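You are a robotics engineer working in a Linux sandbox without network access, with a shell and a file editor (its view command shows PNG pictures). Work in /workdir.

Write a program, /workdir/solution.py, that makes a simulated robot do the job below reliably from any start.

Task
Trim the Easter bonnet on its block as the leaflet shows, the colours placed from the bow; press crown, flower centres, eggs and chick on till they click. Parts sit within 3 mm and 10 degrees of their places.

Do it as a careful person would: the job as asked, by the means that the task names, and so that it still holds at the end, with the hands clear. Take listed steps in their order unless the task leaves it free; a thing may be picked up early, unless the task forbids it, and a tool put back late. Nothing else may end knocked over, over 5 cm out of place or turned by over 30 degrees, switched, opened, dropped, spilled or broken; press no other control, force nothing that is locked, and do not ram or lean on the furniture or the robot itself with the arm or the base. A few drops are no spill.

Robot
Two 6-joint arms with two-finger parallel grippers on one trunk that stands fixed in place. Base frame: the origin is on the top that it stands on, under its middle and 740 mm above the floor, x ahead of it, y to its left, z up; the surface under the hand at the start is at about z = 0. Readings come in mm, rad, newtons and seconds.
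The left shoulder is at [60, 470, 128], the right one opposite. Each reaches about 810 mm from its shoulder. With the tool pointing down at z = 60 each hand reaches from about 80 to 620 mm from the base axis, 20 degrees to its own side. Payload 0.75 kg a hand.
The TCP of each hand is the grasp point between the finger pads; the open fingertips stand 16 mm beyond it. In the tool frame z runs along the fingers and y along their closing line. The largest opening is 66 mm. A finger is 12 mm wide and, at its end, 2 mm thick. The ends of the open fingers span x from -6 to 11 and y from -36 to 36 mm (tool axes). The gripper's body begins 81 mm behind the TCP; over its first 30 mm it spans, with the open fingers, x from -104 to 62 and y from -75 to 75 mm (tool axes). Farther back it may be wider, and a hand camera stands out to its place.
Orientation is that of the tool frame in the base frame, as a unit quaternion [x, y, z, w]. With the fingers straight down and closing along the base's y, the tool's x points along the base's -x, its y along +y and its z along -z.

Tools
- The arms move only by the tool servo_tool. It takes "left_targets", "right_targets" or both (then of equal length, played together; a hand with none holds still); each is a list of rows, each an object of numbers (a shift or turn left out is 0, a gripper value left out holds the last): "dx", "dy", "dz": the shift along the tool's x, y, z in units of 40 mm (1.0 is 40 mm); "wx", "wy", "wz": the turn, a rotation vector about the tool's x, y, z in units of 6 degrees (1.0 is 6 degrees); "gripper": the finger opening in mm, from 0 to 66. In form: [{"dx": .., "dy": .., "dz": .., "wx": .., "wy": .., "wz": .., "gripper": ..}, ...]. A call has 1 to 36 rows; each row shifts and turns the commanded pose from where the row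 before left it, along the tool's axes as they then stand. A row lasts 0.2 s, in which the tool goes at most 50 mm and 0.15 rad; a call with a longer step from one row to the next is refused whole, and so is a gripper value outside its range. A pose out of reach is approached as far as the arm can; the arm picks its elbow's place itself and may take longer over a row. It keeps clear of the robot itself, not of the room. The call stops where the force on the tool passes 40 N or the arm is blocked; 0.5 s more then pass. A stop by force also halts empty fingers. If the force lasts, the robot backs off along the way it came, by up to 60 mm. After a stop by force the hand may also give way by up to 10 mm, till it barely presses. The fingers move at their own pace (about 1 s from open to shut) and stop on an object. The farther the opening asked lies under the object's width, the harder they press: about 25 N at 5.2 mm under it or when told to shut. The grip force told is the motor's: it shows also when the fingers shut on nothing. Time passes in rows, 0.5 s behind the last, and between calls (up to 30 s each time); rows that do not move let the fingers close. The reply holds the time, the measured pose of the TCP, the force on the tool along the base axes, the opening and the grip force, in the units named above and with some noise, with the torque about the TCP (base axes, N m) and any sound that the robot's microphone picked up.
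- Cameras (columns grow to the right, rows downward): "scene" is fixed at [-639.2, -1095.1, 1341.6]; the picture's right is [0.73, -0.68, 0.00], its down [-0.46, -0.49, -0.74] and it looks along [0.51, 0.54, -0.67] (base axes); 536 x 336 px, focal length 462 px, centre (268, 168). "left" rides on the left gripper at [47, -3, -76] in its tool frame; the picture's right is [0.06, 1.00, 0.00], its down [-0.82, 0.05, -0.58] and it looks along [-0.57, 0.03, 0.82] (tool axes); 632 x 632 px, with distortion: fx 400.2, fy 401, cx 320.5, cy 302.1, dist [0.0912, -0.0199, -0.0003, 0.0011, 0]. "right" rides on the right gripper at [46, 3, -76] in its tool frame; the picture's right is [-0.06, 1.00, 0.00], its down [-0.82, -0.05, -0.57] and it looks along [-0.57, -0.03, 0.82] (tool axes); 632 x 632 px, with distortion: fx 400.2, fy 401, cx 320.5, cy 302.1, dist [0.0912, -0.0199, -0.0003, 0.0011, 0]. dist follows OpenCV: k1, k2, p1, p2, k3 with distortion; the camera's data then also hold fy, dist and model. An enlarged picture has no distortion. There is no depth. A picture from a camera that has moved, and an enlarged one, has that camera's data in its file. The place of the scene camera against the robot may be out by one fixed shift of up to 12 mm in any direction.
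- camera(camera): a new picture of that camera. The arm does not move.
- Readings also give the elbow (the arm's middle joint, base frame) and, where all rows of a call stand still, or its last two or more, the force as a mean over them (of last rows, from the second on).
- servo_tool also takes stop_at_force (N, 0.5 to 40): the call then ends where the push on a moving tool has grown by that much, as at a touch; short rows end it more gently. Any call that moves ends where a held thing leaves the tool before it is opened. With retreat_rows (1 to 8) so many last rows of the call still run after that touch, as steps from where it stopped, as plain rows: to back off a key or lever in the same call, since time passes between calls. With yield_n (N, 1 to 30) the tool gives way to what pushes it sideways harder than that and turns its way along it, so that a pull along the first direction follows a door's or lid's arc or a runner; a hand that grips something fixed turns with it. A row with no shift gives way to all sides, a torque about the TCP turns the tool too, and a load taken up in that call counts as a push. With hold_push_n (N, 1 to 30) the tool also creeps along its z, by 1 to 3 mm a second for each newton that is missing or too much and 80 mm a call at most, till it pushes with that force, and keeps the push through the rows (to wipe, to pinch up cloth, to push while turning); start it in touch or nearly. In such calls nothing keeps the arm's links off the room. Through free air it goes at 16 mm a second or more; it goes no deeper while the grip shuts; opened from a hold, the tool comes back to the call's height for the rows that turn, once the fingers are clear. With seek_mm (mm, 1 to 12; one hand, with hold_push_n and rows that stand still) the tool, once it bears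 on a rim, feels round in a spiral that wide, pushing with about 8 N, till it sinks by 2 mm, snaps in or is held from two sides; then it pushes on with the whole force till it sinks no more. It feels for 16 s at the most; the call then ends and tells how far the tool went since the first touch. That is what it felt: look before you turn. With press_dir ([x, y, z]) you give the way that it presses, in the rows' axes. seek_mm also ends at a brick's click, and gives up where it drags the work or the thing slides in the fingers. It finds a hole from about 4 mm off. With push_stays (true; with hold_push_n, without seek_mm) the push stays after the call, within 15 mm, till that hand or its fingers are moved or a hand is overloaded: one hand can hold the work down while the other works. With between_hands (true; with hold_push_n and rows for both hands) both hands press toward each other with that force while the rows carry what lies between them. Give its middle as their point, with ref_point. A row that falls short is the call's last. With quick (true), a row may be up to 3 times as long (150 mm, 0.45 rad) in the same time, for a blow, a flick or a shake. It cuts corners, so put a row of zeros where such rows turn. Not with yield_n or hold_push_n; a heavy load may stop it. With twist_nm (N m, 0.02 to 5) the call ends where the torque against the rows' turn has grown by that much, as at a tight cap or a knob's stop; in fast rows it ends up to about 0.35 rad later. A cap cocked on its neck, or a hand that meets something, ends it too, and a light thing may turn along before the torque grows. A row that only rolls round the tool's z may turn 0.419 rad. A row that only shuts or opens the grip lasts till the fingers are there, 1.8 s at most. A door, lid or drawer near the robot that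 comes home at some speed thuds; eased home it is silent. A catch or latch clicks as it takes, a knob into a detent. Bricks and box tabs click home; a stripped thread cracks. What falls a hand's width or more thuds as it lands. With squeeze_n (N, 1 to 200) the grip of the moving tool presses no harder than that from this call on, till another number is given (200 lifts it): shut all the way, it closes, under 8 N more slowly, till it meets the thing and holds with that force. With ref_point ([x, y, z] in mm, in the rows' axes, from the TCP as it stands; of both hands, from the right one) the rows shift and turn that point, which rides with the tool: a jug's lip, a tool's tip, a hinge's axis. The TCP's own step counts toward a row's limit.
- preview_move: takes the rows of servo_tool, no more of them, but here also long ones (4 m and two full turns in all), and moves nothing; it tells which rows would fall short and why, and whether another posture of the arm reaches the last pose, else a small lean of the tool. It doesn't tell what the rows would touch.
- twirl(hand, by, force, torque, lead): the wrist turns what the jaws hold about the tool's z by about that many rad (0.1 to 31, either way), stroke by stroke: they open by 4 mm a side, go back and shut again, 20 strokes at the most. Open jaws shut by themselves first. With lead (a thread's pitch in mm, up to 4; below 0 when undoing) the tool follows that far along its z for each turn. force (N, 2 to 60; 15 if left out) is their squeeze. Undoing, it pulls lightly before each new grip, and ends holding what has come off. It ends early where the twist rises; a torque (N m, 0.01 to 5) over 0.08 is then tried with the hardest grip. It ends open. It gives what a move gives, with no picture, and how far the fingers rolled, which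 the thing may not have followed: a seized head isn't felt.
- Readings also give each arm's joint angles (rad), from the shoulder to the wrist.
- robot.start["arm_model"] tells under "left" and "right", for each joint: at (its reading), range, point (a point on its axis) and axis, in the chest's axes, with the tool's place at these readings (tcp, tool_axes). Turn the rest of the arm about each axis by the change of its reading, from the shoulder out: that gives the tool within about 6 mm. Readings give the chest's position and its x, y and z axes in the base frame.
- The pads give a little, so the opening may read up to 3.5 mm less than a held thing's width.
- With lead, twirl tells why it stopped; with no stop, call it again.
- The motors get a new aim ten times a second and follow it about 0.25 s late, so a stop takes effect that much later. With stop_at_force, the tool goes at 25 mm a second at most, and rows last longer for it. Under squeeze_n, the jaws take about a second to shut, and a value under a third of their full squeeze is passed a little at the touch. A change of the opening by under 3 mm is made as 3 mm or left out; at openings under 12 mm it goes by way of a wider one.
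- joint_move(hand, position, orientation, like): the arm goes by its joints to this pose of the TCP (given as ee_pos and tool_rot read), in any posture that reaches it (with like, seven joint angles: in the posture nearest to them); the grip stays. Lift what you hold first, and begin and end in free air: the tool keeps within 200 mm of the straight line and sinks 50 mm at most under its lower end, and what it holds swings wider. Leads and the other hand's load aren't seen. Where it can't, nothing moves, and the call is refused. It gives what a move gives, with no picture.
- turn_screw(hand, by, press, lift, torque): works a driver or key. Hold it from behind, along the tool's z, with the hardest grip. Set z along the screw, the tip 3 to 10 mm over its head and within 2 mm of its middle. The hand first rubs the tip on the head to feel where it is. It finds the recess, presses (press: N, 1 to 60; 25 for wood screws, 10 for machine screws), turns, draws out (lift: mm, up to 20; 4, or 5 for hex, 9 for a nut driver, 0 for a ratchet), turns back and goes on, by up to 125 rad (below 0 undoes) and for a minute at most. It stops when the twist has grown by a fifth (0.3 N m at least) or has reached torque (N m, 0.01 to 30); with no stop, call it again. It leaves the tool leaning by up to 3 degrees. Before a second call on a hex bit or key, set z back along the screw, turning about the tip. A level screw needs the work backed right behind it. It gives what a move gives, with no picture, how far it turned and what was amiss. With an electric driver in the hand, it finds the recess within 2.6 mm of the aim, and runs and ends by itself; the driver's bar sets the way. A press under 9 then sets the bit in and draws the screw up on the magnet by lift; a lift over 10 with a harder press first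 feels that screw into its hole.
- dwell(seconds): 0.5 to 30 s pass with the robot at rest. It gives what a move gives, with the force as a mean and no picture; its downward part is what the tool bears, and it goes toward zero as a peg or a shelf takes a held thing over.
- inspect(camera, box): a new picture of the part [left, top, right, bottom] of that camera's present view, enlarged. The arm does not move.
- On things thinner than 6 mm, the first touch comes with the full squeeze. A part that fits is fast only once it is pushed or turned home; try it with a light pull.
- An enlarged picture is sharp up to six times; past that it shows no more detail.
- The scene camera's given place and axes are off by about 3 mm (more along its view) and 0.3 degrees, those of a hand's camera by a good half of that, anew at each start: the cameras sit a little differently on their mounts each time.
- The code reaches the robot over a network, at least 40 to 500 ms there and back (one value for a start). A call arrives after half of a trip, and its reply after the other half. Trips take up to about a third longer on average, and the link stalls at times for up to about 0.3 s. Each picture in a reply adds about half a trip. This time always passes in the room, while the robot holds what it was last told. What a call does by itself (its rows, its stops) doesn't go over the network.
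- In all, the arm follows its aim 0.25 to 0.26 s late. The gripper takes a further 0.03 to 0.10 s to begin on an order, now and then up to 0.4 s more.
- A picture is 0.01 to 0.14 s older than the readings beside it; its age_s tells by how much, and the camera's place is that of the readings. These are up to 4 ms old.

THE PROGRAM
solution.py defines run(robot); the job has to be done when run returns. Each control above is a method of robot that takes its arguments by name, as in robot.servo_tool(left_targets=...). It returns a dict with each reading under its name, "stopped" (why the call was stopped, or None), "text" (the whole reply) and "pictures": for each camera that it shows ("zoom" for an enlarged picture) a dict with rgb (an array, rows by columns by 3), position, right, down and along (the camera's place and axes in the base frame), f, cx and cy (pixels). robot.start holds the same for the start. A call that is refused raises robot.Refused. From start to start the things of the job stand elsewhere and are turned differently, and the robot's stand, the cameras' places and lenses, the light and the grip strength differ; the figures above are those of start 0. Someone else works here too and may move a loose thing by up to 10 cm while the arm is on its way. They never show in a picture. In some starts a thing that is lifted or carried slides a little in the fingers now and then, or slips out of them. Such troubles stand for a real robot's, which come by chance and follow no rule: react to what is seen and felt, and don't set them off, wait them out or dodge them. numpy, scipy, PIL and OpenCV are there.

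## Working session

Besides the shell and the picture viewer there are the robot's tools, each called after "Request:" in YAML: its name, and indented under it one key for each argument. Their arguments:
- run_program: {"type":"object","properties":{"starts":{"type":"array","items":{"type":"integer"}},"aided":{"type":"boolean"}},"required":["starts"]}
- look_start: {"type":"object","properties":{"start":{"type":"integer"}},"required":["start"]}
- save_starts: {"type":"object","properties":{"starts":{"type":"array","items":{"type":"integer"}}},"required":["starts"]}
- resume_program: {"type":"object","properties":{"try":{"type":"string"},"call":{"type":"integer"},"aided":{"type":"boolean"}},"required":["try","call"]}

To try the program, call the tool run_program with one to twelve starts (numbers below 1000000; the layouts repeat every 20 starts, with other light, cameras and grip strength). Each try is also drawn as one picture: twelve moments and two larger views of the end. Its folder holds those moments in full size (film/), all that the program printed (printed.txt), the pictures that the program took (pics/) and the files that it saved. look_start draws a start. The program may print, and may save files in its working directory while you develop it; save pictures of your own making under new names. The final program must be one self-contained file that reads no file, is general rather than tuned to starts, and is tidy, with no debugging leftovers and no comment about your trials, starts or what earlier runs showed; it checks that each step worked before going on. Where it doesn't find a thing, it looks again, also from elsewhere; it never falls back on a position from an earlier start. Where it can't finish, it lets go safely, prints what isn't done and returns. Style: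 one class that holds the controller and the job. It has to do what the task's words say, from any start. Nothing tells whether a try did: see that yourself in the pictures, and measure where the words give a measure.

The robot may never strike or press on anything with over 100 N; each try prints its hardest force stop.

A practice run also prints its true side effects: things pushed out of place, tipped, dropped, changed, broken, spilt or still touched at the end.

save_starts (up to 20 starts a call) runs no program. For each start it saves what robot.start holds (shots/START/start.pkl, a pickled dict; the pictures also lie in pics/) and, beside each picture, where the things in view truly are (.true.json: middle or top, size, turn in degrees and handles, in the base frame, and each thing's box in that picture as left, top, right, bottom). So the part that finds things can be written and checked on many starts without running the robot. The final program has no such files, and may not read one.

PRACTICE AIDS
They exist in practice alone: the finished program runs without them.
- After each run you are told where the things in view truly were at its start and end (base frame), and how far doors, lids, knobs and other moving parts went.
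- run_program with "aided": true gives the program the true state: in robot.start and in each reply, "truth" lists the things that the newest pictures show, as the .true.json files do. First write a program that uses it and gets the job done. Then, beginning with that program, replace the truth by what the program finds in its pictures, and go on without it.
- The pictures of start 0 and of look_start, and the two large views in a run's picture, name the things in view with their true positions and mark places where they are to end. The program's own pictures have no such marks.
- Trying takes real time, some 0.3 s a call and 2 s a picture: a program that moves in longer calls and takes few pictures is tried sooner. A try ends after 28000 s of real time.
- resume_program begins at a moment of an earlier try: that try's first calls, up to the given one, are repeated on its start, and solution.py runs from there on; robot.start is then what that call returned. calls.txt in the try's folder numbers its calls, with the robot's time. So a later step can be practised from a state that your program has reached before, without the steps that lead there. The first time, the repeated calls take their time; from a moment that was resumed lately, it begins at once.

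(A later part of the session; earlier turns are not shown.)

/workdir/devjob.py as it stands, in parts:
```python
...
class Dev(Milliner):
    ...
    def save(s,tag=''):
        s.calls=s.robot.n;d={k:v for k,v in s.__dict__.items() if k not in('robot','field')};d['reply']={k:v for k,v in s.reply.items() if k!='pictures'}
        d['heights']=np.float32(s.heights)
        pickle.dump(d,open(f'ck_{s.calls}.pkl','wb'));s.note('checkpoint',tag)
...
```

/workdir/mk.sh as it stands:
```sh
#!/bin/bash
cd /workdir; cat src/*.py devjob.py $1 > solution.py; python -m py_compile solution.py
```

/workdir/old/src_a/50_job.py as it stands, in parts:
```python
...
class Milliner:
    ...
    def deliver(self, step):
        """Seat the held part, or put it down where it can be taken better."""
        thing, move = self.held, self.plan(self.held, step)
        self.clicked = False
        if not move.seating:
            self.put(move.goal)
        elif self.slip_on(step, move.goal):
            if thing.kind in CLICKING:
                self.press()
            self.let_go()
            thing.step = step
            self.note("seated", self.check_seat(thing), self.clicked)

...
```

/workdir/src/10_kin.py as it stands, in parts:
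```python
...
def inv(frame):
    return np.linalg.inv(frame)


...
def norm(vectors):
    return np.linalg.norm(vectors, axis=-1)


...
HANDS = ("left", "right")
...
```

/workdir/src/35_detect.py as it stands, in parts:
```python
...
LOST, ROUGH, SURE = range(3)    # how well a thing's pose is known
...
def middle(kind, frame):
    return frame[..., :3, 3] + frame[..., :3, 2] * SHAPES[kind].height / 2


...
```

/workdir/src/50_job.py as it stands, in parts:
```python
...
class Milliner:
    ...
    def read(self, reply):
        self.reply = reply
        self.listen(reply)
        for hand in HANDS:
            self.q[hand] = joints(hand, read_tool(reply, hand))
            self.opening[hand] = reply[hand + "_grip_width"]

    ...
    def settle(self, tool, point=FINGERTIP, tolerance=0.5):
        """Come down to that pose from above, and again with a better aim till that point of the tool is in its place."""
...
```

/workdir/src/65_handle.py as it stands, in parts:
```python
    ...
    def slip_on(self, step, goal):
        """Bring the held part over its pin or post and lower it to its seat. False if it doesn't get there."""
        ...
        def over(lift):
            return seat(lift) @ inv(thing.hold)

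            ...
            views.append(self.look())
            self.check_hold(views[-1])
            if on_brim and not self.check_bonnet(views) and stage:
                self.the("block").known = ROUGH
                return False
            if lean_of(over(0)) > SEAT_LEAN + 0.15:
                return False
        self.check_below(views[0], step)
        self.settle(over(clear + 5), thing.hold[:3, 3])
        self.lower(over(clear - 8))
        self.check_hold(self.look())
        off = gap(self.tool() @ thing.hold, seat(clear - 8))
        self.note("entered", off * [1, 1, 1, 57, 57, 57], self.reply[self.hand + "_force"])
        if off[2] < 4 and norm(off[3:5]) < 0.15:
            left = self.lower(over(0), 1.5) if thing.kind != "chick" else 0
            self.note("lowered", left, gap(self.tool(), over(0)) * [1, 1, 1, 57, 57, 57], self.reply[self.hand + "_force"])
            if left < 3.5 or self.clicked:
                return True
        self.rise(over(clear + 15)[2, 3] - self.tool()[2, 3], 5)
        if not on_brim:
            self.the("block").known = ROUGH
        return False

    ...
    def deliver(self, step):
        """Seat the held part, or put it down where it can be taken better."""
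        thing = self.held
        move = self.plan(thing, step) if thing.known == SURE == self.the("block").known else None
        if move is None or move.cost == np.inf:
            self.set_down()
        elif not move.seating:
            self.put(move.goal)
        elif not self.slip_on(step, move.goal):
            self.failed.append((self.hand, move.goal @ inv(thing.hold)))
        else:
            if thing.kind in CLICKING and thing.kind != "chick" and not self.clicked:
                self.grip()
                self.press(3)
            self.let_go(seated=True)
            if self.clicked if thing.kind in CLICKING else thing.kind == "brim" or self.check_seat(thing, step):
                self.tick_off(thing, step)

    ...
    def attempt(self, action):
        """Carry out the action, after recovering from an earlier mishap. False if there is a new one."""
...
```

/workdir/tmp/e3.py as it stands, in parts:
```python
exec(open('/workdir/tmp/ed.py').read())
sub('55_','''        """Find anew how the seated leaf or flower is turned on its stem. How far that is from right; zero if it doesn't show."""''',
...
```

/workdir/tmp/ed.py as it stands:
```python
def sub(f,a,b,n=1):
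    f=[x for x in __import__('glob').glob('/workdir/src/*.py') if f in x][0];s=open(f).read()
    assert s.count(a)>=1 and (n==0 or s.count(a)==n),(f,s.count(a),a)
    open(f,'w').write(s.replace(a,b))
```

View /workdir/tmp/m.png

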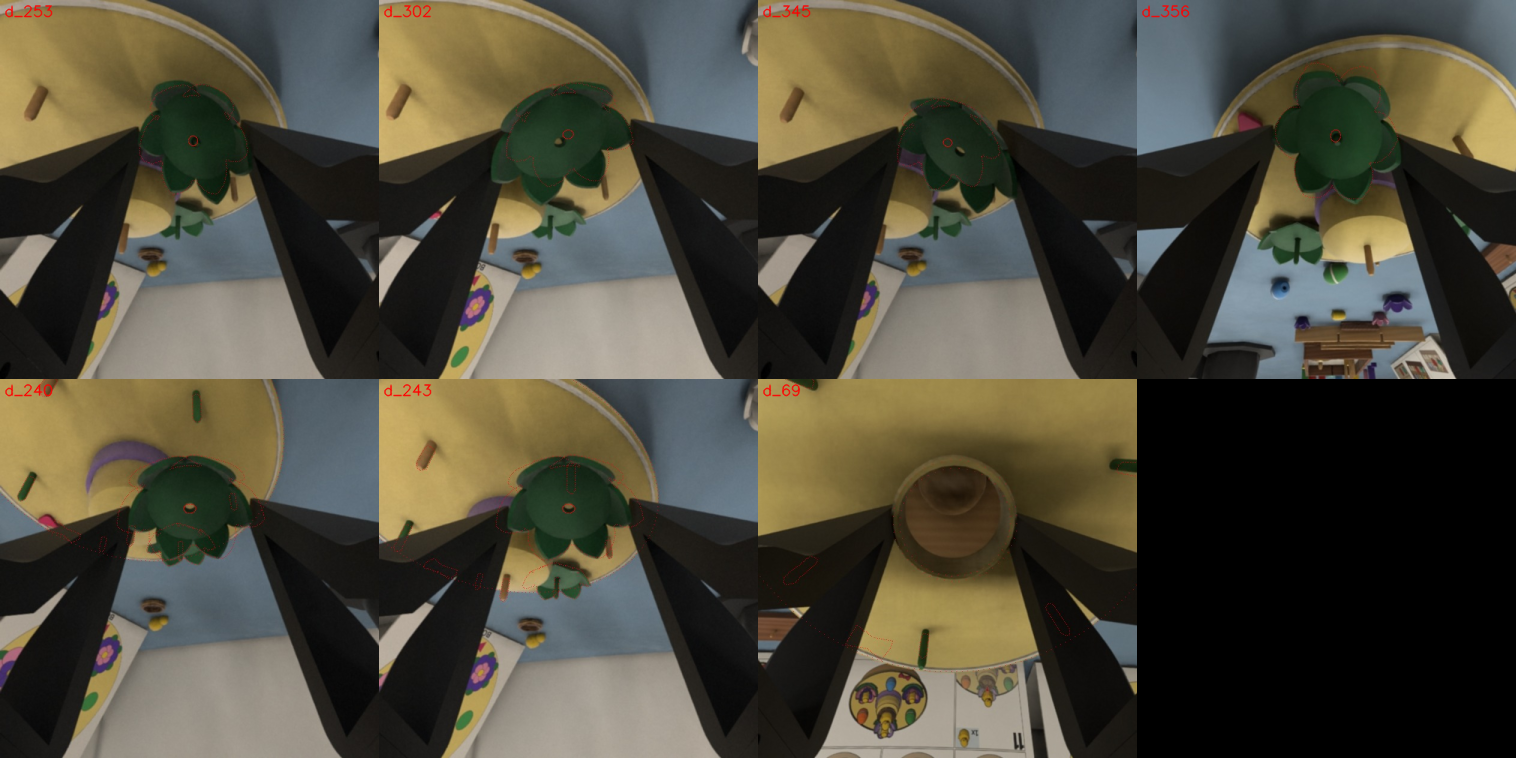

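```bash
cd /workdir; python - <<'E'
exec(open('tmp/ed.py').read())
sub('65_','''        self.settle(over(clear + 5), thing.hold[:3, 3])
''','''        self.settle(over(clear + 5), thing.hold[:3, 3])
        self.failed.append((self.hand, over(0)))
''')
sub('65_','''            if left < 3.5 or self.clicked:
                return True
''','''            if left < 3.5 or self.clicked:
                self.failed.pop()
                return True
''')
sub('65_','''        elif not self.slip_on(step, move.goal):
            self.failed.append((self.hand, move.goal @ inv(thing.hold)))
        else:
''','''        elif self.slip_on(step, move.goal):
''')
E
cat > exp/sv.py <<'E'
class Dev2(Dev):
    def picture(s):
        p=super().picture()
        for t in s.robot.truth or []:
            if not any(t['name']==u['name'] and norm(np.subtract(t['centre'],u['centre']))<4 for u in s.all): s.all.append(t)
        s.bright[s.hand].append((p['rgb'].max(-1)>250).mean())
        return p
WORD={'block':'block','brim':'brim','crown':'crown','band':'hatband','nest':'nest','leaf':'leaf','large':'large','small':'small','centre':'centre','egg':'egg','chick':'chick'}
def run(robot):
    m=Dev2(robot);m.all=[];m.bright={h:[] for h in HANDS};out=[];errs=[]
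    print(m.q)
    ok=m.attempt(m.survey);m.save('survey')
    for t in m.things:
        c=[u for u in m.all if WORD[t.kind] in u['name'] and (t.kind not in('large','small','egg') or t.sort[1] in u['name'])]
        e=min([norm(middle(t.kind,t.frame)-u['centre']) for u in c],default=999)
        if t.known==LOST or e>7: out.append((t.sort,'LOST' if t.known==LOST else round(e)))
        else: errs.append(e)
    print(' '*3100,'END',ok,m.mishap,out,'err',np.round([np.median(errs),max(errs)],1) if errs else None,'wall',m.wall,'mount',*[(m.mounts[h]-m.given_mounts[h])[:3,3].round(1) for h in HANDS],'table',*[m.tables[h] for h in m.tables],'burnt',*[np.round(np.mean(m.bright[h]),2) for h in HANDS])
E
./mk.sh exp/sv.py
```

```text
(no output)
```

Request:
run_program:
  starts: [49,20,100,101,102,103,104,105,106,107,108,109]
  aided: true

```text
start 49: the program ran to its end; ended at 151 s after 54 calls; force stops 0; side effects: none; picture: runs/073_start49/film.png
truly, at the start (base frame, mm): wooden hat block middle [319.0, 23.0, 34.0], turned -96.0 degrees; bonnet brim middle [151.0, 236.0, 13.0], turned 172.0 degrees; lilac hatband middle [321.0, 207.0, 7.0], turned 48.0 degrees; yarn nest middle [426.0, 386.0, 7.0], turned 77.0 degrees; felt leaf ring middle [144.0, 66.0, 6.0], turned -104.0 degrees; large pink flower middle [44.0, -112.0, 9.0], turned -96.0 degrees; small purple flower middle [206.0, -276.0, 9.0], turned 21.0 degrees; felt leaf ring middle [102.0, -30.0, 6.0], turned 88.0 degrees; large lilac flower middle [390.0, -233.0, 9.0], turned -32.0 degrees; small white flower middle [278.0, -256.0, 9.0], turned -132.0 degrees; felt leaf ring middle [234.0, -361.0, 6.0], turned 33.0 degrees; large purple flower middle [358.0, -125.0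, 9.0], turned 80.0 degrees; small pink flower middle [336.0, -362.0, 9.0], turned -37.0 degrees; bonnet crown middle [487.0, 83.0, 26.0], turned -83.0 degrees; felt chick middle [376.0, 470.0, 12.0], turned 122.0 degrees; flower centre middle [499.0, 292.0, 8.0], turned -49.0 degrees
truly, at the end (base frame, mm): wooden hat block middle [319.0, 23.0, 34.0], turned -96.0 degrees; bonnet brim middle [151.0, 236.0, 13.0], turned 172.0 degrees; lilac hatband middle [321.0, 207.0, 7.0], turned 48.0 degrees; yarn nest middle [426.0, 386.0, 7.0], turned 77.0 degrees; felt leaf ring middle [144.0, 66.0, 6.0], turned -104.0 degrees; large pink flower middle [44.0, -112.0, 9.0], turned -96.0 degrees; small purple flower middle [206.0, -276.0, 9.0], turned 21.0 degrees; felt leaf ring middle [102.0, -30.0, 6.0], turned 88.0 degrees; large lilac flower middle [390.0, -233.0, 9.0], turned -32.0 degrees; small white flower middle [278.0, -256.0, 9.0], turned -132.0 degrees; felt leaf ring middle [234.0, -361.0, 6.0], turned 33.0 degrees; large purple flower middle [358.0, -125.0, 9.0], turned 80.0 degrees; small pink flower middle [336.0, -362.0, 9.0], turned -37.0 degrees; bonnet crown middle [487.0, 83.0, 26.0], turned -83.0 degrees; felt chick middle [376.0, 470.0, 12.0], turned 122.0 degrees; flower centre middle [499.0, 292.0, 8.0], turned -49.0 degrees
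                                                                                                                                                                                                                                                                                                                                                                                                                                                                                                                                                                                                                                                                                                                                                                                                                                                                                                                                                                                                                                                                                                                                                                                                                                                                                                                                                                                                                                                                                                                                                                                                                                                                                                                                                                                                                                                                                                                                                                                                                                                                                                                                                                                                                                                                                                                              END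 True None [(('egg', 'lime'), 999), (('egg', 'orange'), 999), (('centre', 'gold'), 496), (('centre', 'gold'), 451), (('egg', 'blue'), 999)] err [3.5 5. ] wall 630.0 mount [-0.6  1.4  0.9] [-0.4 -1.1  1.1] table [ 95. 112. 133.] [114. 139. 165.] burnt 0.0 0.0

start 20: the program ran to its end; ended at 163 s after 54 calls; force stops 0; side effects: none; picture: runs/073_start20/film.png
truly, at the start (base frame, mm): wooden hat block middle [253.0, -27.0, 34.0], turned -89.0 degrees; bonnet brim middle [215.0, 233.0, 13.0], turned -125.0 degrees; lilac hatband middle [407.0, 189.0, 7.0], turned 14.0 degrees; yarn nest middle [430.0, 322.0, 7.0], turned -105.0 degrees; felt leaf ring middle [224.0, -180.0, 6.0], turned 130.0 degrees; large pink flower middle [371.0, -324.0, 9.0], turned 22.0 degrees; small purple flower middle [451.0, -403.0, 9.0], turned 106.0 degrees; felt leaf ring middle [225.0, -437.0, 6.0], turned -174.0 degrees; large lilac flower middle [290.0, -322.0, 9.0], turned -64.0 degrees; small white flower middle [-4.0, -188.0, 9.0], turned 127.0 degrees; felt leaf ring middle [204.0, -331.0, 6.0], turned -59.0 degrees; large purple flower middle [373.0, -243.0, 9.0], turned 76.0 degrees; small pink flower middle [1.0, -298.0, 9.0], turned 127.0 degrees; bonnet crown middle [428.0, 85.0, 26.0], turned -80.0 degrees; felt chick middle [378.0, 415.0, 12.0], turned -18.0 degrees; flower centre middle [122.0, -133.0, 8.0], turned 3.0 degrees
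truly, at the end (base frame, mm): wooden hat block middle [253.0, -27.0, 34.0], turned -89.0 degrees; bonnet brim middle [215.0, 233.0, 13.0], turned -125.0 degrees; lilac hatband middle [407.0, 189.0, 7.0], turned 14.0 degrees; yarn nest middle [430.0, 322.0, 7.0], turned -105.0 degrees; felt leaf ring middle [224.0, -180.0, 6.0], turned 130.0 degrees; large pink flower middle [371.0, -324.0, 9.0], turned 22.0 degrees; small purple flower middle [451.0, -403.0, 9.0], turned 106.0 degrees; felt leaf ring middle [225.0, -437.0, 6.0], turned -174.0 degrees; large lilac flower middle [290.0, -322.0, 9.0], turned -64.0 degrees; small white flower middle [-4.0, -188.0, 9.0], turned 127.0 degrees; felt leaf ring middle [204.0, -331.0, 6.0], turned -59.0 degrees; large purple flower middle [373.0, -243.0, 9.0], turned 76.0 degrees; small pink flower middle [1.0, -298.0, 9.0], turned 127.0 degrees; bonnet crown middle [428.0, 85.0, 26.0], turned -80.0 degrees; felt chick middle [378.0, 415.0, 12.0], turned -18.0 degrees; flower centre middle [122.0, -133.0, 8.0], turned 3.0 degrees
                                                                                                                                                                                                                                                                                                                                                                                                                                                                                                                                                                                                                                                                                                                                                                                                                                                                                                                                                                                                                                                                                                                                                                                                                                                                                                                                                           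                                                                                                                                                                                                                                                                                                                                                                                                                                                                                                                                               END True None [(('leaf', 'green'), 10), (('egg', 'orange'), 999), (('crown', 'straw'), 11), (('chick', 'gold'), 11), (('brim', 'straw'), 10), (('large', 'pink'), 11), (('large', 'lilac'), 11), (('egg', 'lime'), 999), (('block', 'wood'), 11), (('small', 'purple'), 11), (('centre', 'gold'), 11), (('leaf', 'green'), 10), (('centre', 'gold'), 336), (('large', 'purple'), 11), (('centre', 'gold'), 249), (('nest', 'brown'), 10), (('band', 'lilac'), 11), (('egg', 'blue'), 999), (('leaf', 'green'), 11), (('small', 'white'), 10), (('small', 'pink'), 12)] err None wall 587.5 mount [-1.5  1.7  1.3] [ 5.5 -1.9 -3.2] table [101. 116. 126.] [119. 141. 163.] burnt 0.0 0.01

start 100: the program ran to its end; ended at 142 s after 54 calls; force stops 0; side effects: none; picture: runs/073_start100/film.png
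truly, at the start (base frame, mm): wooden hat block middle [253.0, -27.0, 34.0], turned -89.0 degrees; bonnet brim middle [215.0, 233.0, 13.0], turned -125.0 degrees; lilac hatband middle [407.0, 189.0, 7.0], turned 14.0 degrees; yarn nest middle [430.0, 322.0, 7.0], turned -105.0 degrees; felt leaf ring middle [224.0, -180.0, 6.0], turned 130.0 degrees; large pink flower middle [371.0, -324.0, 9.0], turned 22.0 degrees; small purple flower middle [451.0, -403.0, 9.0], turned 106.0 degrees; felt leaf ring middle [225.0, -437.0, 6.0], turned -174.0 degrees; large lilac flower middle [290.0, -322.0, 9.0], turned -64.0 degrees; small white flower middle [-4.0, -188.0, 9.0], turned 127.0 degrees; felt leaf ring middle [204.0, -331.0, 6.0], turned -59.0 degrees; large purple flower middle [373.0, -243.0, 9.0], turned 76.0 degrees; small pink flower middle [1.0, -298.0, 9.0], turned 127.0 degrees; bonnet crown middle [428.0, 85.0, 26.0], turned -80.0 degrees; felt chick middle [378.0, 415.0, 12.0], turned -18.0 degrees; flower centre middle [122.0, -133.0, 8.0], turned 3.0 degrees
truly, at the end (base frame, mm): wooden hat block middle [253.0, -27.0, 34.0], turned -89.0 degrees; bonnet brim middle [215.0, 233.0, 13.0], turned -125.0 degrees; lilac hatband middle [407.0, 189.0, 7.0], turned 14.0 degrees; yarn nest middle [430.0, 322.0, 7.0], turned -105.0 degrees; felt leaf ring middle [224.0, -180.0, 6.0], turned 130.0 degrees; large pink flower middle [371.0, -324.0, 9.0], turned 22.0 degrees; small purple flower middle [451.0, -403.0, 9.0], turned 106.0 degrees; felt leaf ring middle [225.0, -437.0, 6.0], turned -174.0 degrees; large lilac flower middle [290.0, -322.0, 9.0], turned -64.0 degrees; small white flower middle [-4.0, -188.0, 9.0], turned 127.0 degrees; felt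 leaf ring middle [204.0, -331.0, 6.0], turned -59.0 degrees; large purple flower middle [373.0, -243.0, 9.0], turned 76.0 degrees; small pink flower middle [1.0, -298.0, 9.0], turned 127.0 degrees; bonnet crown middle [428.0, 85.0, 26.0], turned -80.0 degrees; felt chick middle [378.0, 415.0, 12.0], turned -18.0 degrees; flower centre middle [122.0, -133.0, 8.0], turned 3.0 degrees
                                                                                                                                                                                                                                                                                                                                                                                                                                                                                                                                                                                                                                                                                                                                                                                                                                                                                                                                                                                                                                                                                                                                                                                                                                                                                                                                                                                                                                                                                                                                                                                                                                                                                                                                                                                                                                                                                                            END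 True None [(('leaf', 'green'), 10), (('egg', 'orange'), 999), (('chick', 'gold'), 12), (('block', 'wood'), 12), (('centre', 'gold'), 11), (('crown', 'straw'), 12), (('large', 'lilac'), 11), (('brim', 'straw'), 11), (('egg', 'lime'), 999), (('leaf', 'green'), 11), (('small', 'purple'), 11), (('large', 'pink'), 11), (('egg', 'blue'), 11), (('centre', 'gold'), 336), (('centre', 'gold'), 249), (('band', 'lilac'), 11), (('large', 'purple'), 11), (('nest', 'brown'), 12), (('small', 'white'), 10), (('leaf', 'green'), 11), (('small', 'pink'), 11)] err None wall 590.0 mount [ 0.6 -0.7 -0.2] [ 1.1 -0.9  0.4] table [115. 133. 150.] [110. 117. 127.] burnt 0.0 0.0

start 101: the program ran to its end; ended at 153 s after 54 calls; force stops 0; side effects: none; picture: runs/073_start101/film.png
truly, at the start (base frame, mm): wooden hat block middle [333.0, 22.0, 34.0], turned -109.0 degrees; bonnet brim middle [273.0, 273.0, 13.0], turned 158.0 degrees; lilac hatband middle [484.0, 201.0, 7.0], turned 101.0 degrees; yarn nest middle [496.0, 313.0, 7.0], turned 171.0 degrees; felt leaf ring middle [232.0, -133.0, 6.0], turned -94.0 degrees; large pink flower middle [404.0, -320.0, 9.0], turned -6.0 degrees; small purple flower middle [444.0, -392.0, 9.0], turned 35.0 degrees; felt leaf ring middle [215.0, -341.0, 6.0], turned -99.0 degrees; large lilac flower middle [292.0, -342.0, 9.0], turned 165.0 degrees; small white flower middle [154.0, -62.0, 9.0], turned -121.0 degrees; felt leaf ring middle [141.0, -223.0, 6.0], turned 149.0 degrees; large purple flower middle [307.0, -158.0, 9.0], turned -5.0 degrees; small pink flower middle [283.0, -244.0, 9.0], turned -179.0 degrees; bonnet crown middle [480.0, 63.0, 26.0], turned -98.0 degrees; felt chick middle [480.0,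 393.0, 12.0], turned 7.0 degrees; flower centre middle [419.0, 243.0, 8.0], turned -168.0 degrees
truly, at the end (base frame, mm): wooden hat block middle [333.0, 22.0, 34.0], turned -109.0 degrees; bonnet brim middle [273.0, 273.0, 13.0], turned 158.0 degrees; lilac hatband middle [484.0, 201.0, 7.0], turned 101.0 degrees; yarn nest middle [496.0, 313.0, 7.0], turned 171.0 degrees; felt leaf ring middle [232.0, -133.0, 6.0], turned -94.0 degrees; large pink flower middle [404.0, -320.0, 9.0], turned -6.0 degrees; small purple flower middle [444.0, -392.0, 9.0], turned 35.0 degrees; felt leaf ring middle [215.0, -341.0, 6.0], turned -99.0 degrees; large lilac flower middle [292.0, -342.0, 9.0], turned 165.0 degrees; small white flower middle [154.0, -62.0, 9.0], turned -121.0 degrees; felt leaf ring middle [141.0, -223.0, 6.0], turned 149.0 degrees; large purple flower middle [307.0, -158.0, 9.0], turned -5.0 degrees; small pink flower middle [283.0, -244.0, 9.0], turned -179.0 degrees; bonnet crown middle [480.0, 63.0, 26.0], turned -98.0 degrees; felt chick middle [480.0, 393.0, 12.0], turned 7.0 degrees; flower centre middle [419.0, 243.0, 8.0], turned -168.0 degrees
                                                                                                                                                                                                                                                                                                                                                                                                                                                                                                                                                                                                                                                                                                                                                                                                                                                                                                                                                                                                                                                                                                                                                                                                                                                       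                                                                                                                                                                                                                                                                                                                                                                                                                                                                                                                                                                                                                                                                                                                                                                                                                                                                                                                                                                                                                                                                                              END True None [(('egg', 'lime'), 999), (('egg', 'orange'), 999), (('centre', 'gold'), 394), (('centre', 'gold'), 510)] err [2.6 4.5] wall 587.5 mount [-0.7 -0.4  2.3] [ 0.8 -1.1  0.3] table [113. 134. 146.] [136. 151. 163.] burnt 0.0 0.01

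start 102: the program ran to its end; ended at 145 s after 54 calls; force stops 0; side effects: none; picture: runs/073_start102/film.png
truly, at the start (base frame, mm): wooden hat block middle [339.0, 68.0, 34.0], turned -103.0 degrees; bonnet brim middle [220.0, 348.0, 13.0], turned -92.0 degrees; lilac hatband middle [449.0, 230.0, 7.0], turned -31.0 degrees; yarn nest middle [391.0, 452.0, 7.0], turned -59.0 degrees; felt leaf ring middle [194.0, -85.0, 6.0], turned -80.0 degrees; large pink flower middle [424.0, -306.0, 9.0], turned 20.0 degrees; small purple flower middle [193.0, -156.0, 9.0], turned 179.0 degrees; felt leaf ring middle [101.0, -153.0, 6.0], turned 127.0 degrees; large lilac flower middle [335.0, -262.0, 9.0], turned -73.0 degrees; small white flower middle [155.0, -344.0, 9.0], turned -75.0 degrees; felt leaf ring middle [248.0, -300.0, 6.0], turned -57.0 degrees; large purple flower middle [173.0, 29.0, 9.0], turned -15.0 degrees; small pink flower middle [346.0, -130.0, 9.0], turned -29.0 degrees; bonnet crown middle [492.0, 399.0, 26.0], turned 147.0 degrees; felt chick middle [431.0, 306.0, 12.0], turned -84.0 degrees; flower centre middle [296.0, -178.0, 8.0], turned 33.0 degrees
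truly, at the end (base frame, mm): wooden hat block middle [339.0, 68.0, 34.0], turned -103.0 degrees; bonnet brim middle [220.0, 348.0, 13.0], turned -92.0 degrees; lilac hatband middle [449.0, 230.0, 7.0], turned -31.0 degrees; felt leaf ring middle [194.0, -85.0, 6.0], turned -80.0 degrees; large pink flower middle [424.0, -306.0, 9.0], turned 20.0 degrees; small purple flower middle [193.0, -156.0, 9.0], turned 179.0 degrees; felt leaf ring middle [101.0, -153.0, 6.0], turned 127.0 degrees; large lilac flower middle [335.0, -262.0, 9.0], turned -73.0 degrees; small white flower middle [155.0, -344.0, 9.0], turned -75.0 degrees; felt leaf ring middle [248.0, -300.0, 6.0], turned -57.0 degrees; large purple flower middle [173.0, 29.0, 9.0], turned -15.0 degrees; small pink flower middle [346.0, -130.0, 9.0], turned -29.0 degrees; felt chick middle [431.0, 306.0, 12.0], turned -84.0 degrees; flower centre middle [296.0, -178.0, 8.0], turned 33.0 degrees; blue felt egg middle [453.0, -163.0, 12.0], turned -34.0 degrees; flower centre middle [333.0, -185.0, 8.0], turned 8.0 degrees
                                                                                                                                                                                                                                                                                                                                                                                                                                                                                                                                                                                                                                                                                                                                                                                                                                                                                                                                                                                                                                                                                                                                                                                                                                                                                                                                                     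                                                                                                                                                                                                                                                                                                                                                                                                                                                                                                                                                                                                                                                                                                                                                                                                                                                                                                                                                                          END True None [(('egg', 'orange'), 999), (('egg', 'lime'), 999), (('egg', 'blue'), 999), (('centre', 'gold'), 281), (('centre', 'gold'), 34)] err [5.1 6.8] wall 640.0 mount [ 0.7  1.2 -1.2] [ 2.8  1.2 -4.5] table [ 84. 102. 120.] [104. 117. 135.] burnt 0.0 0.0

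start 103: the program ran to its end; ended at 143 s after 54 calls; force stops 0; side effects: none; picture: runs/073_start103/film.png
truly, at the start (base frame, mm): wooden hat block middle [326.0, 140.0, 34.0], turned -95.0 degrees; bonnet brim middle [302.0, 361.0, 13.0], turned -106.0 degrees; lilac hatband middle [476.0, 275.0, 7.0], turned -80.0 degrees; yarn nest middle [483.0, 442.0, 7.0], turned 112.0 degrees; felt leaf ring middle [251.0, -21.0, 6.0], turned -84.0 degrees; large pink flower middle [377.0, -107.0, 9.0], turned -100.0 degrees; small purple flower middle [88.0, -86.0, 9.0], turned -65.0 degrees; felt leaf ring middle [105.0, 16.0, 6.0], turned -175.0 degrees; large lilac flower middle [352.0, -190.0, 9.0], turned 0.0 degrees; small white flower middle [417.0, -10.0, 9.0], turned 131.0 degrees; felt leaf ring middle [244.0, -231.0, 6.0], turned -159.0 degrees; large purple flower middle [335.0, -27.0, 9.0], turned -42.0 degrees; small pink flower middle [155.0, -67.0, 9.0], turned -74.0 degrees; bonnet crown middle [462.0, 188.0, 26.0], turned -80.0 degrees; felt chick middle [421.0, 554.0, 12.0], turned 96.0 degrees; flower centre middle [487.0, 349.0, 8.0], turned 132.0 degrees
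truly, at the end (base frame, mm): wooden hat block middle [326.0, 140.0, 34.0], turned -95.0 degrees; bonnet brim middle [302.0, 361.0, 13.0], turned -106.0 degrees; lilac hatband middle [476.0, 275.0, 7.0], turned -80.0 degrees; yarn nest middle [483.0, 442.0, 7.0], turned 112.0 degrees; felt leaf ring middle [251.0, -21.0, 6.0], turned -84.0 degrees; large pink flower middle [377.0, -107.0, 9.0], turned -100.0 degrees; small purple flower middle [88.0, -86.0, 9.0], turned -65.0 degrees; felt leaf ring middle [105.0, 16.0, 6.0], turned -175.0 degrees; large lilac flower middle [352.0, -190.0, 9.0], turned 0.0 degrees; small white flower middle [417.0, -10.0, 9.0], turned 131.0 degrees; felt leaf ring middle [244.0, -231.0, 6.0], turned -159.0 degrees; large purple flower middle [335.0, -27.0, 9.0], turned -42.0 degrees; small pink flower middle [155.0, -67.0, 9.0], turned -74.0 degrees; bonnet crown middle [462.0, 188.0, 26.0], turned -80.0 degrees; felt chick middle [421.0, 554.0, 12.0], turned 96.0 degrees; flower centre middle [487.0, 349.0, 8.0], turned 132.0 degrees
                                                                                                                                                                                                                                                                                                                                                                                                                                                                                                                                                                                                                                                                                                                                                                                                                                                                                                                                                                                                                                                                                                                                                                                                                                                                                                                                                             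                                                                                                                                                                                                                                                                                                                                                                                                                                                                                                                                                                                                                                                                                                                                                                                                                                                                                                                                                                 END True None [(('egg', 'lime'), 999), (('egg', 'orange'), 999), (('centre', 'gold'), 563), (('egg', 'blue'), 999), (('centre', 'gold'), 101)] err [4.5 6.5] wall 737.5 mount [ 1.5 -1.1 -5.5] [-1.9 -1.4 -1.4] table [119. 135. 145.] [133. 150. 160.] burnt 0.0 0.0

start 104: the program ran to its end; ended at 146 s after 54 calls; force stops 0; side effects: none; picture: runs/073_start104/film.png
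truly, at the start (base frame, mm): wooden hat block middle [332.0, 36.0, 34.0], turned -90.0 degrees; bonnet brim middle [200.0, 257.0, 13.0], turned -99.0 degrees; lilac hatband middle [484.0, 205.0, 7.0], turned 79.0 degrees; yarn nest middle [377.0, 357.0, 7.0], turned 118.0 degrees; felt leaf ring middle [331.0, -113.0, 6.0], turned -102.0 degrees; large pink flower middle [63.0, -131.0, 9.0], turned -43.0 degrees; small purple flower middle [285.0, -260.0, 9.0], turned -68.0 degrees; felt leaf ring middle [212.0, -219.0, 6.0], turned -93.0 degrees; large lilac flower middle [190.0, -38.0, 9.0], turned -82.0 degrees; small white flower middle [398.0, -329.0, 9.0], turned 76.0 degrees; felt leaf ring middle [124.0, -332.0, 6.0], turned 143.0 degrees; large purple flower middle [354.0, -215.0, 9.0], turned 102.0 degrees; small pink flower middle [410.0, -137.0, 9.0], turned -87.0 degrees; bonnet crown middle [469.0, 93.0, 26.0], turned -100.0 degrees; felt chick middle [375.0, 176.0, 12.0], turned -3.0 degrees; flower centre middle [524.0, -98.0, 8.0], turned 6.0 degrees
truly, at the end (base frame, mm): wooden hat block middle [332.0, 36.0, 34.0], turned -90.0 degrees; bonnet brim middle [200.0, 257.0, 13.0], turned -99.0 degrees; lilac hatband middle [484.0, 205.0, 7.0], turned 79.0 degrees; yarn nest middle [377.0, 357.0, 7.0], turned 118.0 degrees; felt leaf ring middle [331.0, -113.0, 6.0], turned -102.0 degrees; large pink flower middle [63.0, -131.0, 9.0], turned -43.0 degrees; small purple flower middle [285.0, -260.0, 9.0], turned -68.0 degrees; felt leaf ring middle [212.0, -219.0, 6.0], turned -93.0 degrees; large lilac flower middle [190.0, -38.0, 9.0], turned -82.0 degrees; small white flower middle [398.0, -329.0, 9.0], turned 76.0 degrees; felt leaf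 ring middle [124.0, -332.0, 6.0], turned 143.0 degrees; large purple flower middle [354.0, -215.0, 9.0], turned 102.0 degrees; small pink flower middle [410.0, -137.0, 9.0], turned -87.0 degrees; bonnet crown middle [469.0, 93.0, 26.0], turned -100.0 degrees; felt chick middle [375.0, 176.0, 12.0], turned -3.0 degrees; flower centre middle [524.0, -98.0, 8.0], turned 6.0 degrees
                                                                                                                                                                                                                                                                                                                                                                                                                                                                                                                                                                                                                                                                                                                                                                                                                                                                                                                                                                                                                                                                                                                                                                                                                                                                                                                                                                                                                                                                                                                                                                                                                                                                                                                                                                                                                                                                                                                                                                                                                                                                                                 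                                                                                                                                                                                                     END True None [(('egg', 'orange'), 999), (('egg', 'blue'), 999), (('egg', 'lime'), 999), (('centre', 'gold'), 171), (('centre', 'gold'), 222), (('leaf', 'green'), 9)] err [2.  3.4] wall 635.0 mount [ 0.6  0.  -4.4] [-0.3 -0.   1.9] table [104. 120. 128.] [116. 130. 136.] burnt 0.0 0.0

start 105: the program ran to its end; ended at 149 s after 54 calls; force stops 0; side effects: none; picture: runs/073_start105/film.png
truly, at the start (base frame, mm): wooden hat block middle [326.0, 137.0, 34.0], turned -91.0 degrees; bonnet brim middle [318.0, 331.0, 13.0], turned -89.0 degrees; lilac hatband middle [499.0, 308.0, 7.0], turned -87.0 degrees; yarn nest middle [477.0, 383.0, 7.0], turned -7.0 degrees; felt leaf ring middle [247.0, -21.0, 6.0], turned -92.0 degrees; large pink flower middle [190.0, -278.0, 9.0], turned 78.0 degrees; small purple flower middle [327.0, -263.0, 9.0], turned 88.0 degrees; felt leaf ring middle [115.0, -38.0, 6.0], turned -55.0 degrees; large lilac flower middle [111.0, 87.0, 9.0], turned -179.0 degrees; small white flower middle [340.0, -163.0, 9.0], turned 163.0 degrees; felt leaf ring middle [253.0, -178.0, 6.0], turned -56.0 degrees; large purple flower middle [356.0, 3.0, 9.0], turned 4.0 degrees; small pink flower middle [357.0, -65.0, 9.0], turned 16.0 degrees; bonnet crown middle [474.0, 211.0, 26.0], turned -78.0 degrees; felt chick middle [339.0, 482.0, 12.0], turned 99.0 degrees; flower centre middle [419.0, -187.0, 8.0], turned -96.0 degrees
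truly, at the end (base frame, mm): wooden hat block middle [326.0, 137.0, 34.0], turned -91.0 degrees; bonnet brim middle [318.0, 331.0, 13.0], turned -89.0 degrees; lilac hatband middle [499.0, 308.0, 7.0], turned -87.0 degrees; yarn nest middle [477.0, 383.0, 7.0], turned -7.0 degrees; felt leaf ring middle [247.0, -21.0, 6.0], turned -92.0 degrees; large pink flower middle [190.0, -278.0, 9.0], turned 78.0 degrees; small purple flower middle [327.0, -263.0, 9.0], turned 88.0 degrees; felt leaf ring middle [115.0, -38.0, 6.0], turned -55.0 degrees; large lilac flower middle [111.0, 87.0, 9.0], turned -179.0 degrees; small white flower middle [340.0, -163.0, 9.0], turned 163.0 degrees; felt leaf ring middle [253.0, -178.0, 6.0], turned -56.0 degrees; large purple flower middle [356.0, 3.0, 9.0], turned 4.0 degrees; small pink flower middle [357.0, -65.0, 9.0], turned 16.0 degrees; bonnet crown middle [474.0, 211.0, 26.0], turned -78.0 degrees; felt chick middle [339.0, 482.0, 12.0], turned 99.0 degrees; flower centre middle [419.0, -187.0, 8.0], turned -96.0 degrees
                                                                                                                                                                                                                                                                                                                                                                                                                                                                                                                                                                                                                                                                                                                                                                                                                                                                                                                                                                                                                                                                                                                                                                                                                                                                                                                                                                   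                                                                                                                                                                                                                                                                                                                                                                                                                                                                                                                                                                                                                                                                                                                                                                                                                                                                                                                                    END True None [(('egg', 'lime'), 999), (('egg', 'orange'), 999), (('chick', 'gold'), 7), (('nest', 'brown'), 8), (('centre', 'gold'), 182), (('centre', 'gold'), 37)] err [4.7 6.9] wall 735.0 mount [ 4.1 -1.3 -2. ] [ 2.   0.8 -1.8] table [101. 115. 120.] [112. 133. 141.] burnt 0.0 0.0

start 106: the program ran to its end; ended at 143 s after 54 calls; force stops 0; side effects: none; picture: runs/073_start106/film.png
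truly, at the start (base frame, mm): wooden hat block middle [349.0, 139.0, 34.0], turned -91.0 degrees; bonnet brim middle [287.0, 353.0, 13.0], turned -82.0 degrees; lilac hatband middle [465.0, 303.0, 7.0], turned -100.0 degrees; yarn nest middle [462.0, 430.0, 7.0], turned -148.0 degrees; felt leaf ring middle [107.0, -204.0, 6.0], turned 101.0 degrees; large pink flower middle [275.0, -89.0, 9.0], turned -86.0 degrees; small purple flower middle [352.0, -124.0, 9.0], turned -12.0 degrees; felt leaf ring middle [184.0, -49.0, 6.0], turned 91.0 degrees; large lilac flower middle [197.0, -145.0, 9.0], turned -41.0 degrees; small white flower middle [425.0, 17.0, 9.0], turned -60.0 degrees; felt leaf ring middle [214.0, 72.0, 6.0], turned -89.0 degrees; large purple flower middle [340.0, -8.0, 9.0], turned -47.0 degrees; small pink flower middle [423.0, -81.0, 9.0], turned 56.0 degrees; bonnet crown middle [487.0, 210.0, 26.0], turned -91.0 degrees; felt chick middle [357.0, 551.0, 12.0], turned -15.0 degrees; flower centre middle [482.0, -3.0, 18.0], turned 111.0 degrees
truly, at the end (base frame, mm): wooden hat block middle [349.0, 139.0, 34.0], turned -91.0 degrees; bonnet brim middle [287.0, 353.0, 13.0], turned -82.0 degrees; lilac hatband middle [465.0, 303.0, 7.0], turned -100.0 degrees; yarn nest middle [462.0, 430.0, 7.0], turned -148.0 degrees; felt leaf ring middle [107.0, -204.0, 6.0], turned 101.0 degrees; large pink flower middle [275.0, -89.0, 9.0], turned -86.0 degrees; small purple flower middle [352.0, -124.0, 9.0], turned -12.0 degrees; felt leaf ring middle [184.0, -49.0, 6.0], turned 91.0 degrees; large lilac flower middle [197.0, -145.0, 9.0], turned -41.0 degrees; small white flower middle [425.0, 17.0, 9.0], turned -60.0 degrees; felt leaf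 ring middle [214.0, 72.0, 6.0], turned -89.0 degrees; large purple flower middle [340.0, -8.0, 9.0], turned -47.0 degrees; small pink flower middle [423.0, -81.0, 9.0], turned 56.0 degrees; bonnet crown middle [487.0, 210.0, 26.0], turned -91.0 degrees; felt chick middle [357.0, 551.0, 12.0], turned -15.0 degrees; flower centre middle [482.0, -3.0, 18.0], turned 111.0 degrees
                                                                                                                                                                                                                                                                                                                                                                                                                                                                                                                                                                                                                                                                                                                                                                                                                                                                                                                                                                                                                                                                                                                                                                                                                                                                                                                                                                                                                                                                                                                                                                                                                                                                                                                                                                                                                                                                                                                                                                                                                                                                                                    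                                                                                                                                                                                                                          END True None [(('egg', 'orange'), 999), (('egg', 'lime'), 999), (('egg', 'blue'), 999), (('centre', 'gold'), 217), (('centre', 'gold'), 86)] err [3.9 6.6] wall 740.0 mount [-1.   1.  -0.3] [ 1.2 -1.3 -2.8] table [105. 118. 132.] [125. 145. 164.] burnt 0.0 0.02

start 107: the program ran to its end; ended at 148 s after 54 calls; force stops 0; side effects: none; picture: runs/073_start107/film.png
truly, at the start (base frame, mm): wooden hat block middle [314.0, 230.0, 34.0], turned -83.0 degrees; bonnet brim middle [323.0, 438.0, 13.0], turned -90.0 degrees; lilac hatband middle [470.0, 384.0, 7.0], turned -81.0 degrees; yarn nest middle [480.0, 549.0, 7.0], turned 39.0 degrees; felt leaf ring middle [114.0, 221.0, 6.0], turned 14.0 degrees; large pink flower middle [264.0, 3.0, 9.0], turned 0.0 degrees; small purple flower middle [483.0, -136.0, 9.0], turned 30.0 degrees; felt leaf ring middle [391.0, -82.0, 6.0], turned 10.0 degrees; large lilac flower middle [260.0, -109.0, 9.0], turned -164.0 degrees; small white flower middle [173.0, 325.0, 9.0], turned -93.0 degrees; felt leaf ring middle [169.0, -37.0, 6.0], turned -67.0 degrees; large purple flower middle [341.0, 54.0, 9.0], turned -53.0 degrees; small pink flower middle [137.0, 62.0, 9.0], turned -26.0 degrees; bonnet crown middle [473.0, 292.0, 26.0], turned -62.0 degrees; felt chick middle [245.0, 610.0, 12.0], turned 42.0 degrees; flower centre middle [481.0, 394.0, 11.0], turned -160.0 degrees
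truly, at the end (base frame, mm): wooden hat block middle [314.0, 230.0, 34.0], turned -83.0 degrees; bonnet brim middle [323.0, 438.0, 13.0], turned -90.0 degrees; lilac hatband middle [470.0, 384.0, 7.0], turned -81.0 degrees; yarn nest middle [480.0, 549.0, 7.0], turned 39.0 degrees; felt leaf ring middle [114.0, 221.0, 6.0], turned 14.0 degrees; large pink flower middle [264.0, 3.0, 9.0], turned 0.0 degrees; small purple flower middle [483.0, -136.0, 9.0], turned 30.0 degrees; felt leaf ring middle [391.0, -82.0, 6.0], turned 10.0 degrees; large lilac flower middle [260.0, -109.0, 9.0], turned -164.0 degrees; small white flower middle [173.0, 325.0, 9.0], turned -93.0 degrees; felt leaf ring middle [169.0, -37.0, 6.0], turned -67.0 degrees; large purple flower middle [341.0, 54.0, 9.0], turned -53.0 degrees; small pink flower middle [137.0, 62.0, 9.0], turned -26.0 degrees; bonnet crown middle [473.0, 292.0, 26.0], turned -62.0 degrees; felt chick middle [245.0, 610.0, 12.0], turned 42.0 degrees; blue felt egg middle [372.0, -168.0, 12.0], turned -69.0 degrees
                                                                                                                                                                                                                                                                                                                                                                                                                                                                                                                                                                                                                                                                                                                                                                                                                                                                                                                                                                                                                                                                                                                                                                                                                                                                                                                                                                     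                                                                                                                                                                                                                                                                                                                                                                                                                                                                                                                                                                                                                                                                                                                                                                                                                                                                                                                                                                                                            END True None [(('egg', 'orange'), 999), (('egg', 'lime'), 999), (('centre', 'gold'), 216)] err [2.1 4.6] wall 832.5 mount [-0.6 -1.7  0.2] [ 3.7 -0.  -2.4] table [ 90. 106. 120.] [ 94. 107. 119.] burnt 0.0 0.0

start 108: the program ran to its end; ended at 147 s after 54 calls; force stops 0; side effects: none; picture: runs/073_start108/film.png
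truly, at the start (base frame, mm): wooden hat block middle [312.0, 245.0, 34.0], turned -91.0 degrees; bonnet brim middle [330.0, 454.0, 13.0], turned -93.0 degrees; lilac hatband middle [491.0, 397.0, 7.0], turned -178.0 degrees; yarn nest middle [250.0, 622.0, 7.0], turned 163.0 degrees; felt leaf ring middle [242.0, 95.0, 6.0], turned -102.0 degrees; large pink flower middle [378.0, -7.0, 9.0], turned -124.0 degrees; small purple flower middle [397.0, -88.0, 9.0], turned 156.0 degrees; felt leaf ring middle [250.0, -21.0, 6.0], turned -93.0 degrees; large lilac flower middle [304.0, -163.0, 9.0], turned -173.0 degrees; small white flower middle [119.0, 51.0, 9.0], turned -133.0 degrees; felt leaf ring middle [109.0, -83.0, 6.0], turned 54.0 degrees; large purple flower middle [329.0, 109.0, 9.0], turned 92.0 degrees; small pink flower middle [576.0, -123.0, 9.0], turned 71.0 degrees; bonnet crown middle [486.0, 554.0, 26.0], turned 75.0 degrees; felt chick middle [501.0, 630.0, 12.0], turned -90.0 degrees; flower centre middle [522.0, 154.0, 8.0], turned -47.0 degrees
truly, at the end (base frame, mm): wooden hat block middle [312.0, 245.0, 34.0], turned -91.0 degrees; bonnet brim middle [330.0, 454.0, 13.0], turned -93.0 degrees; lilac hatband middle [491.0, 397.0, 7.0], turned -178.0 degrees; yarn nest middle [250.0, 622.0, 7.0], turned 163.0 degrees; felt leaf ring middle [242.0, 95.0, 6.0], turned -102.0 degrees; large pink flower middle [378.0, -7.0, 9.0], turned -124.0 degrees; small purple flower middle [397.0, -88.0, 9.0], turned 156.0 degrees; felt leaf ring middle [250.0, -21.0, 6.0], turned -93.0 degrees; large lilac flower middle [304.0, -163.0, 9.0], turned -173.0 degrees; small white flower middle [119.0, 51.0, 9.0], turned -133.0 degrees; felt leaf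 ring middle [109.0, -83.0, 6.0], turned 54.0 degrees; large purple flower middle [329.0, 109.0, 9.0], turned 92.0 degrees; small pink flower middle [576.0, -123.0, 9.0], turned 71.0 degrees; bonnet crown middle [486.0, 554.0, 26.0], turned 75.0 degrees; felt chick middle [501.0, 630.0, 12.0], turned -90.0 degrees; flower centre middle [522.0, 154.0, 8.0], turned -47.0 degrees
                                                                                                                                                                                                                                                                                                                                                                                                                                                                                                                                                                                                                                                                                                                                                                                                                                                                                                                                                                                                                                                                                                                                                                                                                                                                                                                                                                                                                                                                                                                                                                                                                                                                                                                                                                                                                                                                                                                                                                                                                                                                                                    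                                                                                                                                                                                                                            END True None [(('egg', 'orange'), 999), (('centre', 'gold'), 350), (('egg', 'lime'), 999), (('centre', 'gold'), 220), (('chick', 'gold'), 7)] err [5.5 6.1] wall 835.0 mount [-1.2  0.8  0.8] [0.4 1.5 0.4] table [106. 120. 131.] [119. 131. 139.] burnt 0.0 0.01

start 109: the program ran to its end; ended at 149 s after 54 calls; force stops 0; side effects: none; picture: runs/073_start109/film.png
truly, at the start (base frame, mm): wooden hat block middle [319.0, 23.0, 34.0], turned -96.0 degrees; bonnet brim middle [150.0, 236.0, 13.0], turned 172.0 degrees; lilac hatband middle [321.0, 207.0, 7.0], turned 48.0 degrees; yarn nest middle [426.0, 386.0, 7.0], turned 77.0 degrees; felt leaf ring middle [144.0, 66.0, 6.0], turned -104.0 degrees; large pink flower middle [44.0, -112.0, 9.0], turned -96.0 degrees; small purple flower middle [206.0, -276.0, 9.0], turned 21.0 degrees; felt leaf ring middle [102.0, -30.0, 6.0], turned 88.0 degrees; large lilac flower middle [390.0, -233.0, 9.0], turned -32.0 degrees; small white flower middle [278.0, -256.0, 9.0], turned -132.0 degrees; felt leaf ring middle [234.0, -361.0, 6.0], turned 33.0 degrees; large purple flower middle [358.0, -125.0, 9.0], turned 80.0 degrees; small pink flower middle [336.0, -362.0, 9.0], turned -37.0 degrees; bonnet crown middle [487.0, 83.0, 26.0], turned -82.0 degrees; blue felt egg middle [403.0, -343.0, 12.0], turned -131.0 degrees; flower centre middle [296.0, -108.0, 8.0], turned 43.0 degrees
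truly, at the end (base frame, mm): wooden hat block middle [319.0, 23.0, 34.0], turned -96.0 degrees; bonnet brim middle [150.0, 236.0, 13.0], turned 172.0 degrees; lilac hatband middle [321.0, 207.0, 7.0], turned 48.0 degrees; yarn nest middle [426.0, 386.0, 7.0], turned 77.0 degrees; felt leaf ring middle [144.0, 66.0, 6.0], turned -104.0 degrees; large pink flower middle [44.0, -112.0, 9.0], turned -96.0 degrees; small purple flower middle [206.0, -276.0, 9.0], turned 21.0 degrees; felt leaf ring middle [102.0, -30.0, 6.0], turned 88.0 degrees; large lilac flower middle [390.0, -233.0, 9.0], turned -32.0 degrees; small white flower middle [278.0, -256.0, 9.0], turned -132.0 degrees; felt leaf ring middle [234.0, -361.0, 6.0], turned 33.0 degrees; large purple flower middle [358.0, -125.0, 9.0], turned 80.0 degrees; small pink flower middle [336.0, -362.0, 9.0], turned -37.0 degrees; bonnet crown middle [487.0, 83.0, 26.0], turned -82.0 degrees; felt chick middle [376.0, 470.0, 12.0], turned 123.0 degrees; blue felt egg middle [403.0, -343.0, 12.0], turned -131.0 degrees
                                                                                                                                                                                                                                                                                                                                                                                                                                                                                                                                                                                                                                                                                                                                                                                                                                                                                                                                                                                                                                                                                                                                                                                                                                                                                                                                                             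                                                                                                                                                                                                                                                                                                                                                                                                                                                                                                                                                                                                                                                                                                                                                                                                                                                                                                                                                                                                                       END True None [(('egg', 'orange'), 999), (('egg', 'lime'), 999), (('centre', 'gold'), 64)] err [3.2 6.1] wall 860.0 mount [2.6 0.2 0.6] [ 3.   0.1 -0.7] table [111. 121. 123.] [ 80.  90. 100.] burnt 0.02 0.0
```

```bash
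cd /workdir && ls && cat mkfinal.py && wc -l src/*.py
```

```text
__pycache__
dev.py
devjob.py
exp
lg.sh
mk.sh
mkfinal.py
mont.py
old
pics
rs.sh
runs
shots
solution.py
src
start0
tmp
import glob,re,subprocess
text=''.join(open(f).read() for f in sorted(glob.glob('/workdir/src/*.py')))
text=re.sub(r'    def (note|show)\(self, \*words\):\n        pass\n\n','',text)
text=re.sub(r'^ *self\.(note|show)\(.*\n','',text,flags=re.M)
open('/workdir/solution.py','w').write(text)
assert 'self.note' not in text and 'self.show(' not in text
compile(text,'solution.py','exec')
for k,l in enumerate(text.split('\n')):
    if len(l)>130: print(k+1,len(l),l)
print(len(text.split('\n')),'lines')
   133 src/10_kin.py
   105 src/20_shapes.py
   264 src/30_vision.py
   363 src/35_detect.py
   143 src/40_space.py
    98 src/45_grips.py
   344 src/50_job.py
   257 src/55_look.py
   123 src/60_plan.py
   335 src/65_handle.py
  2165 total
```

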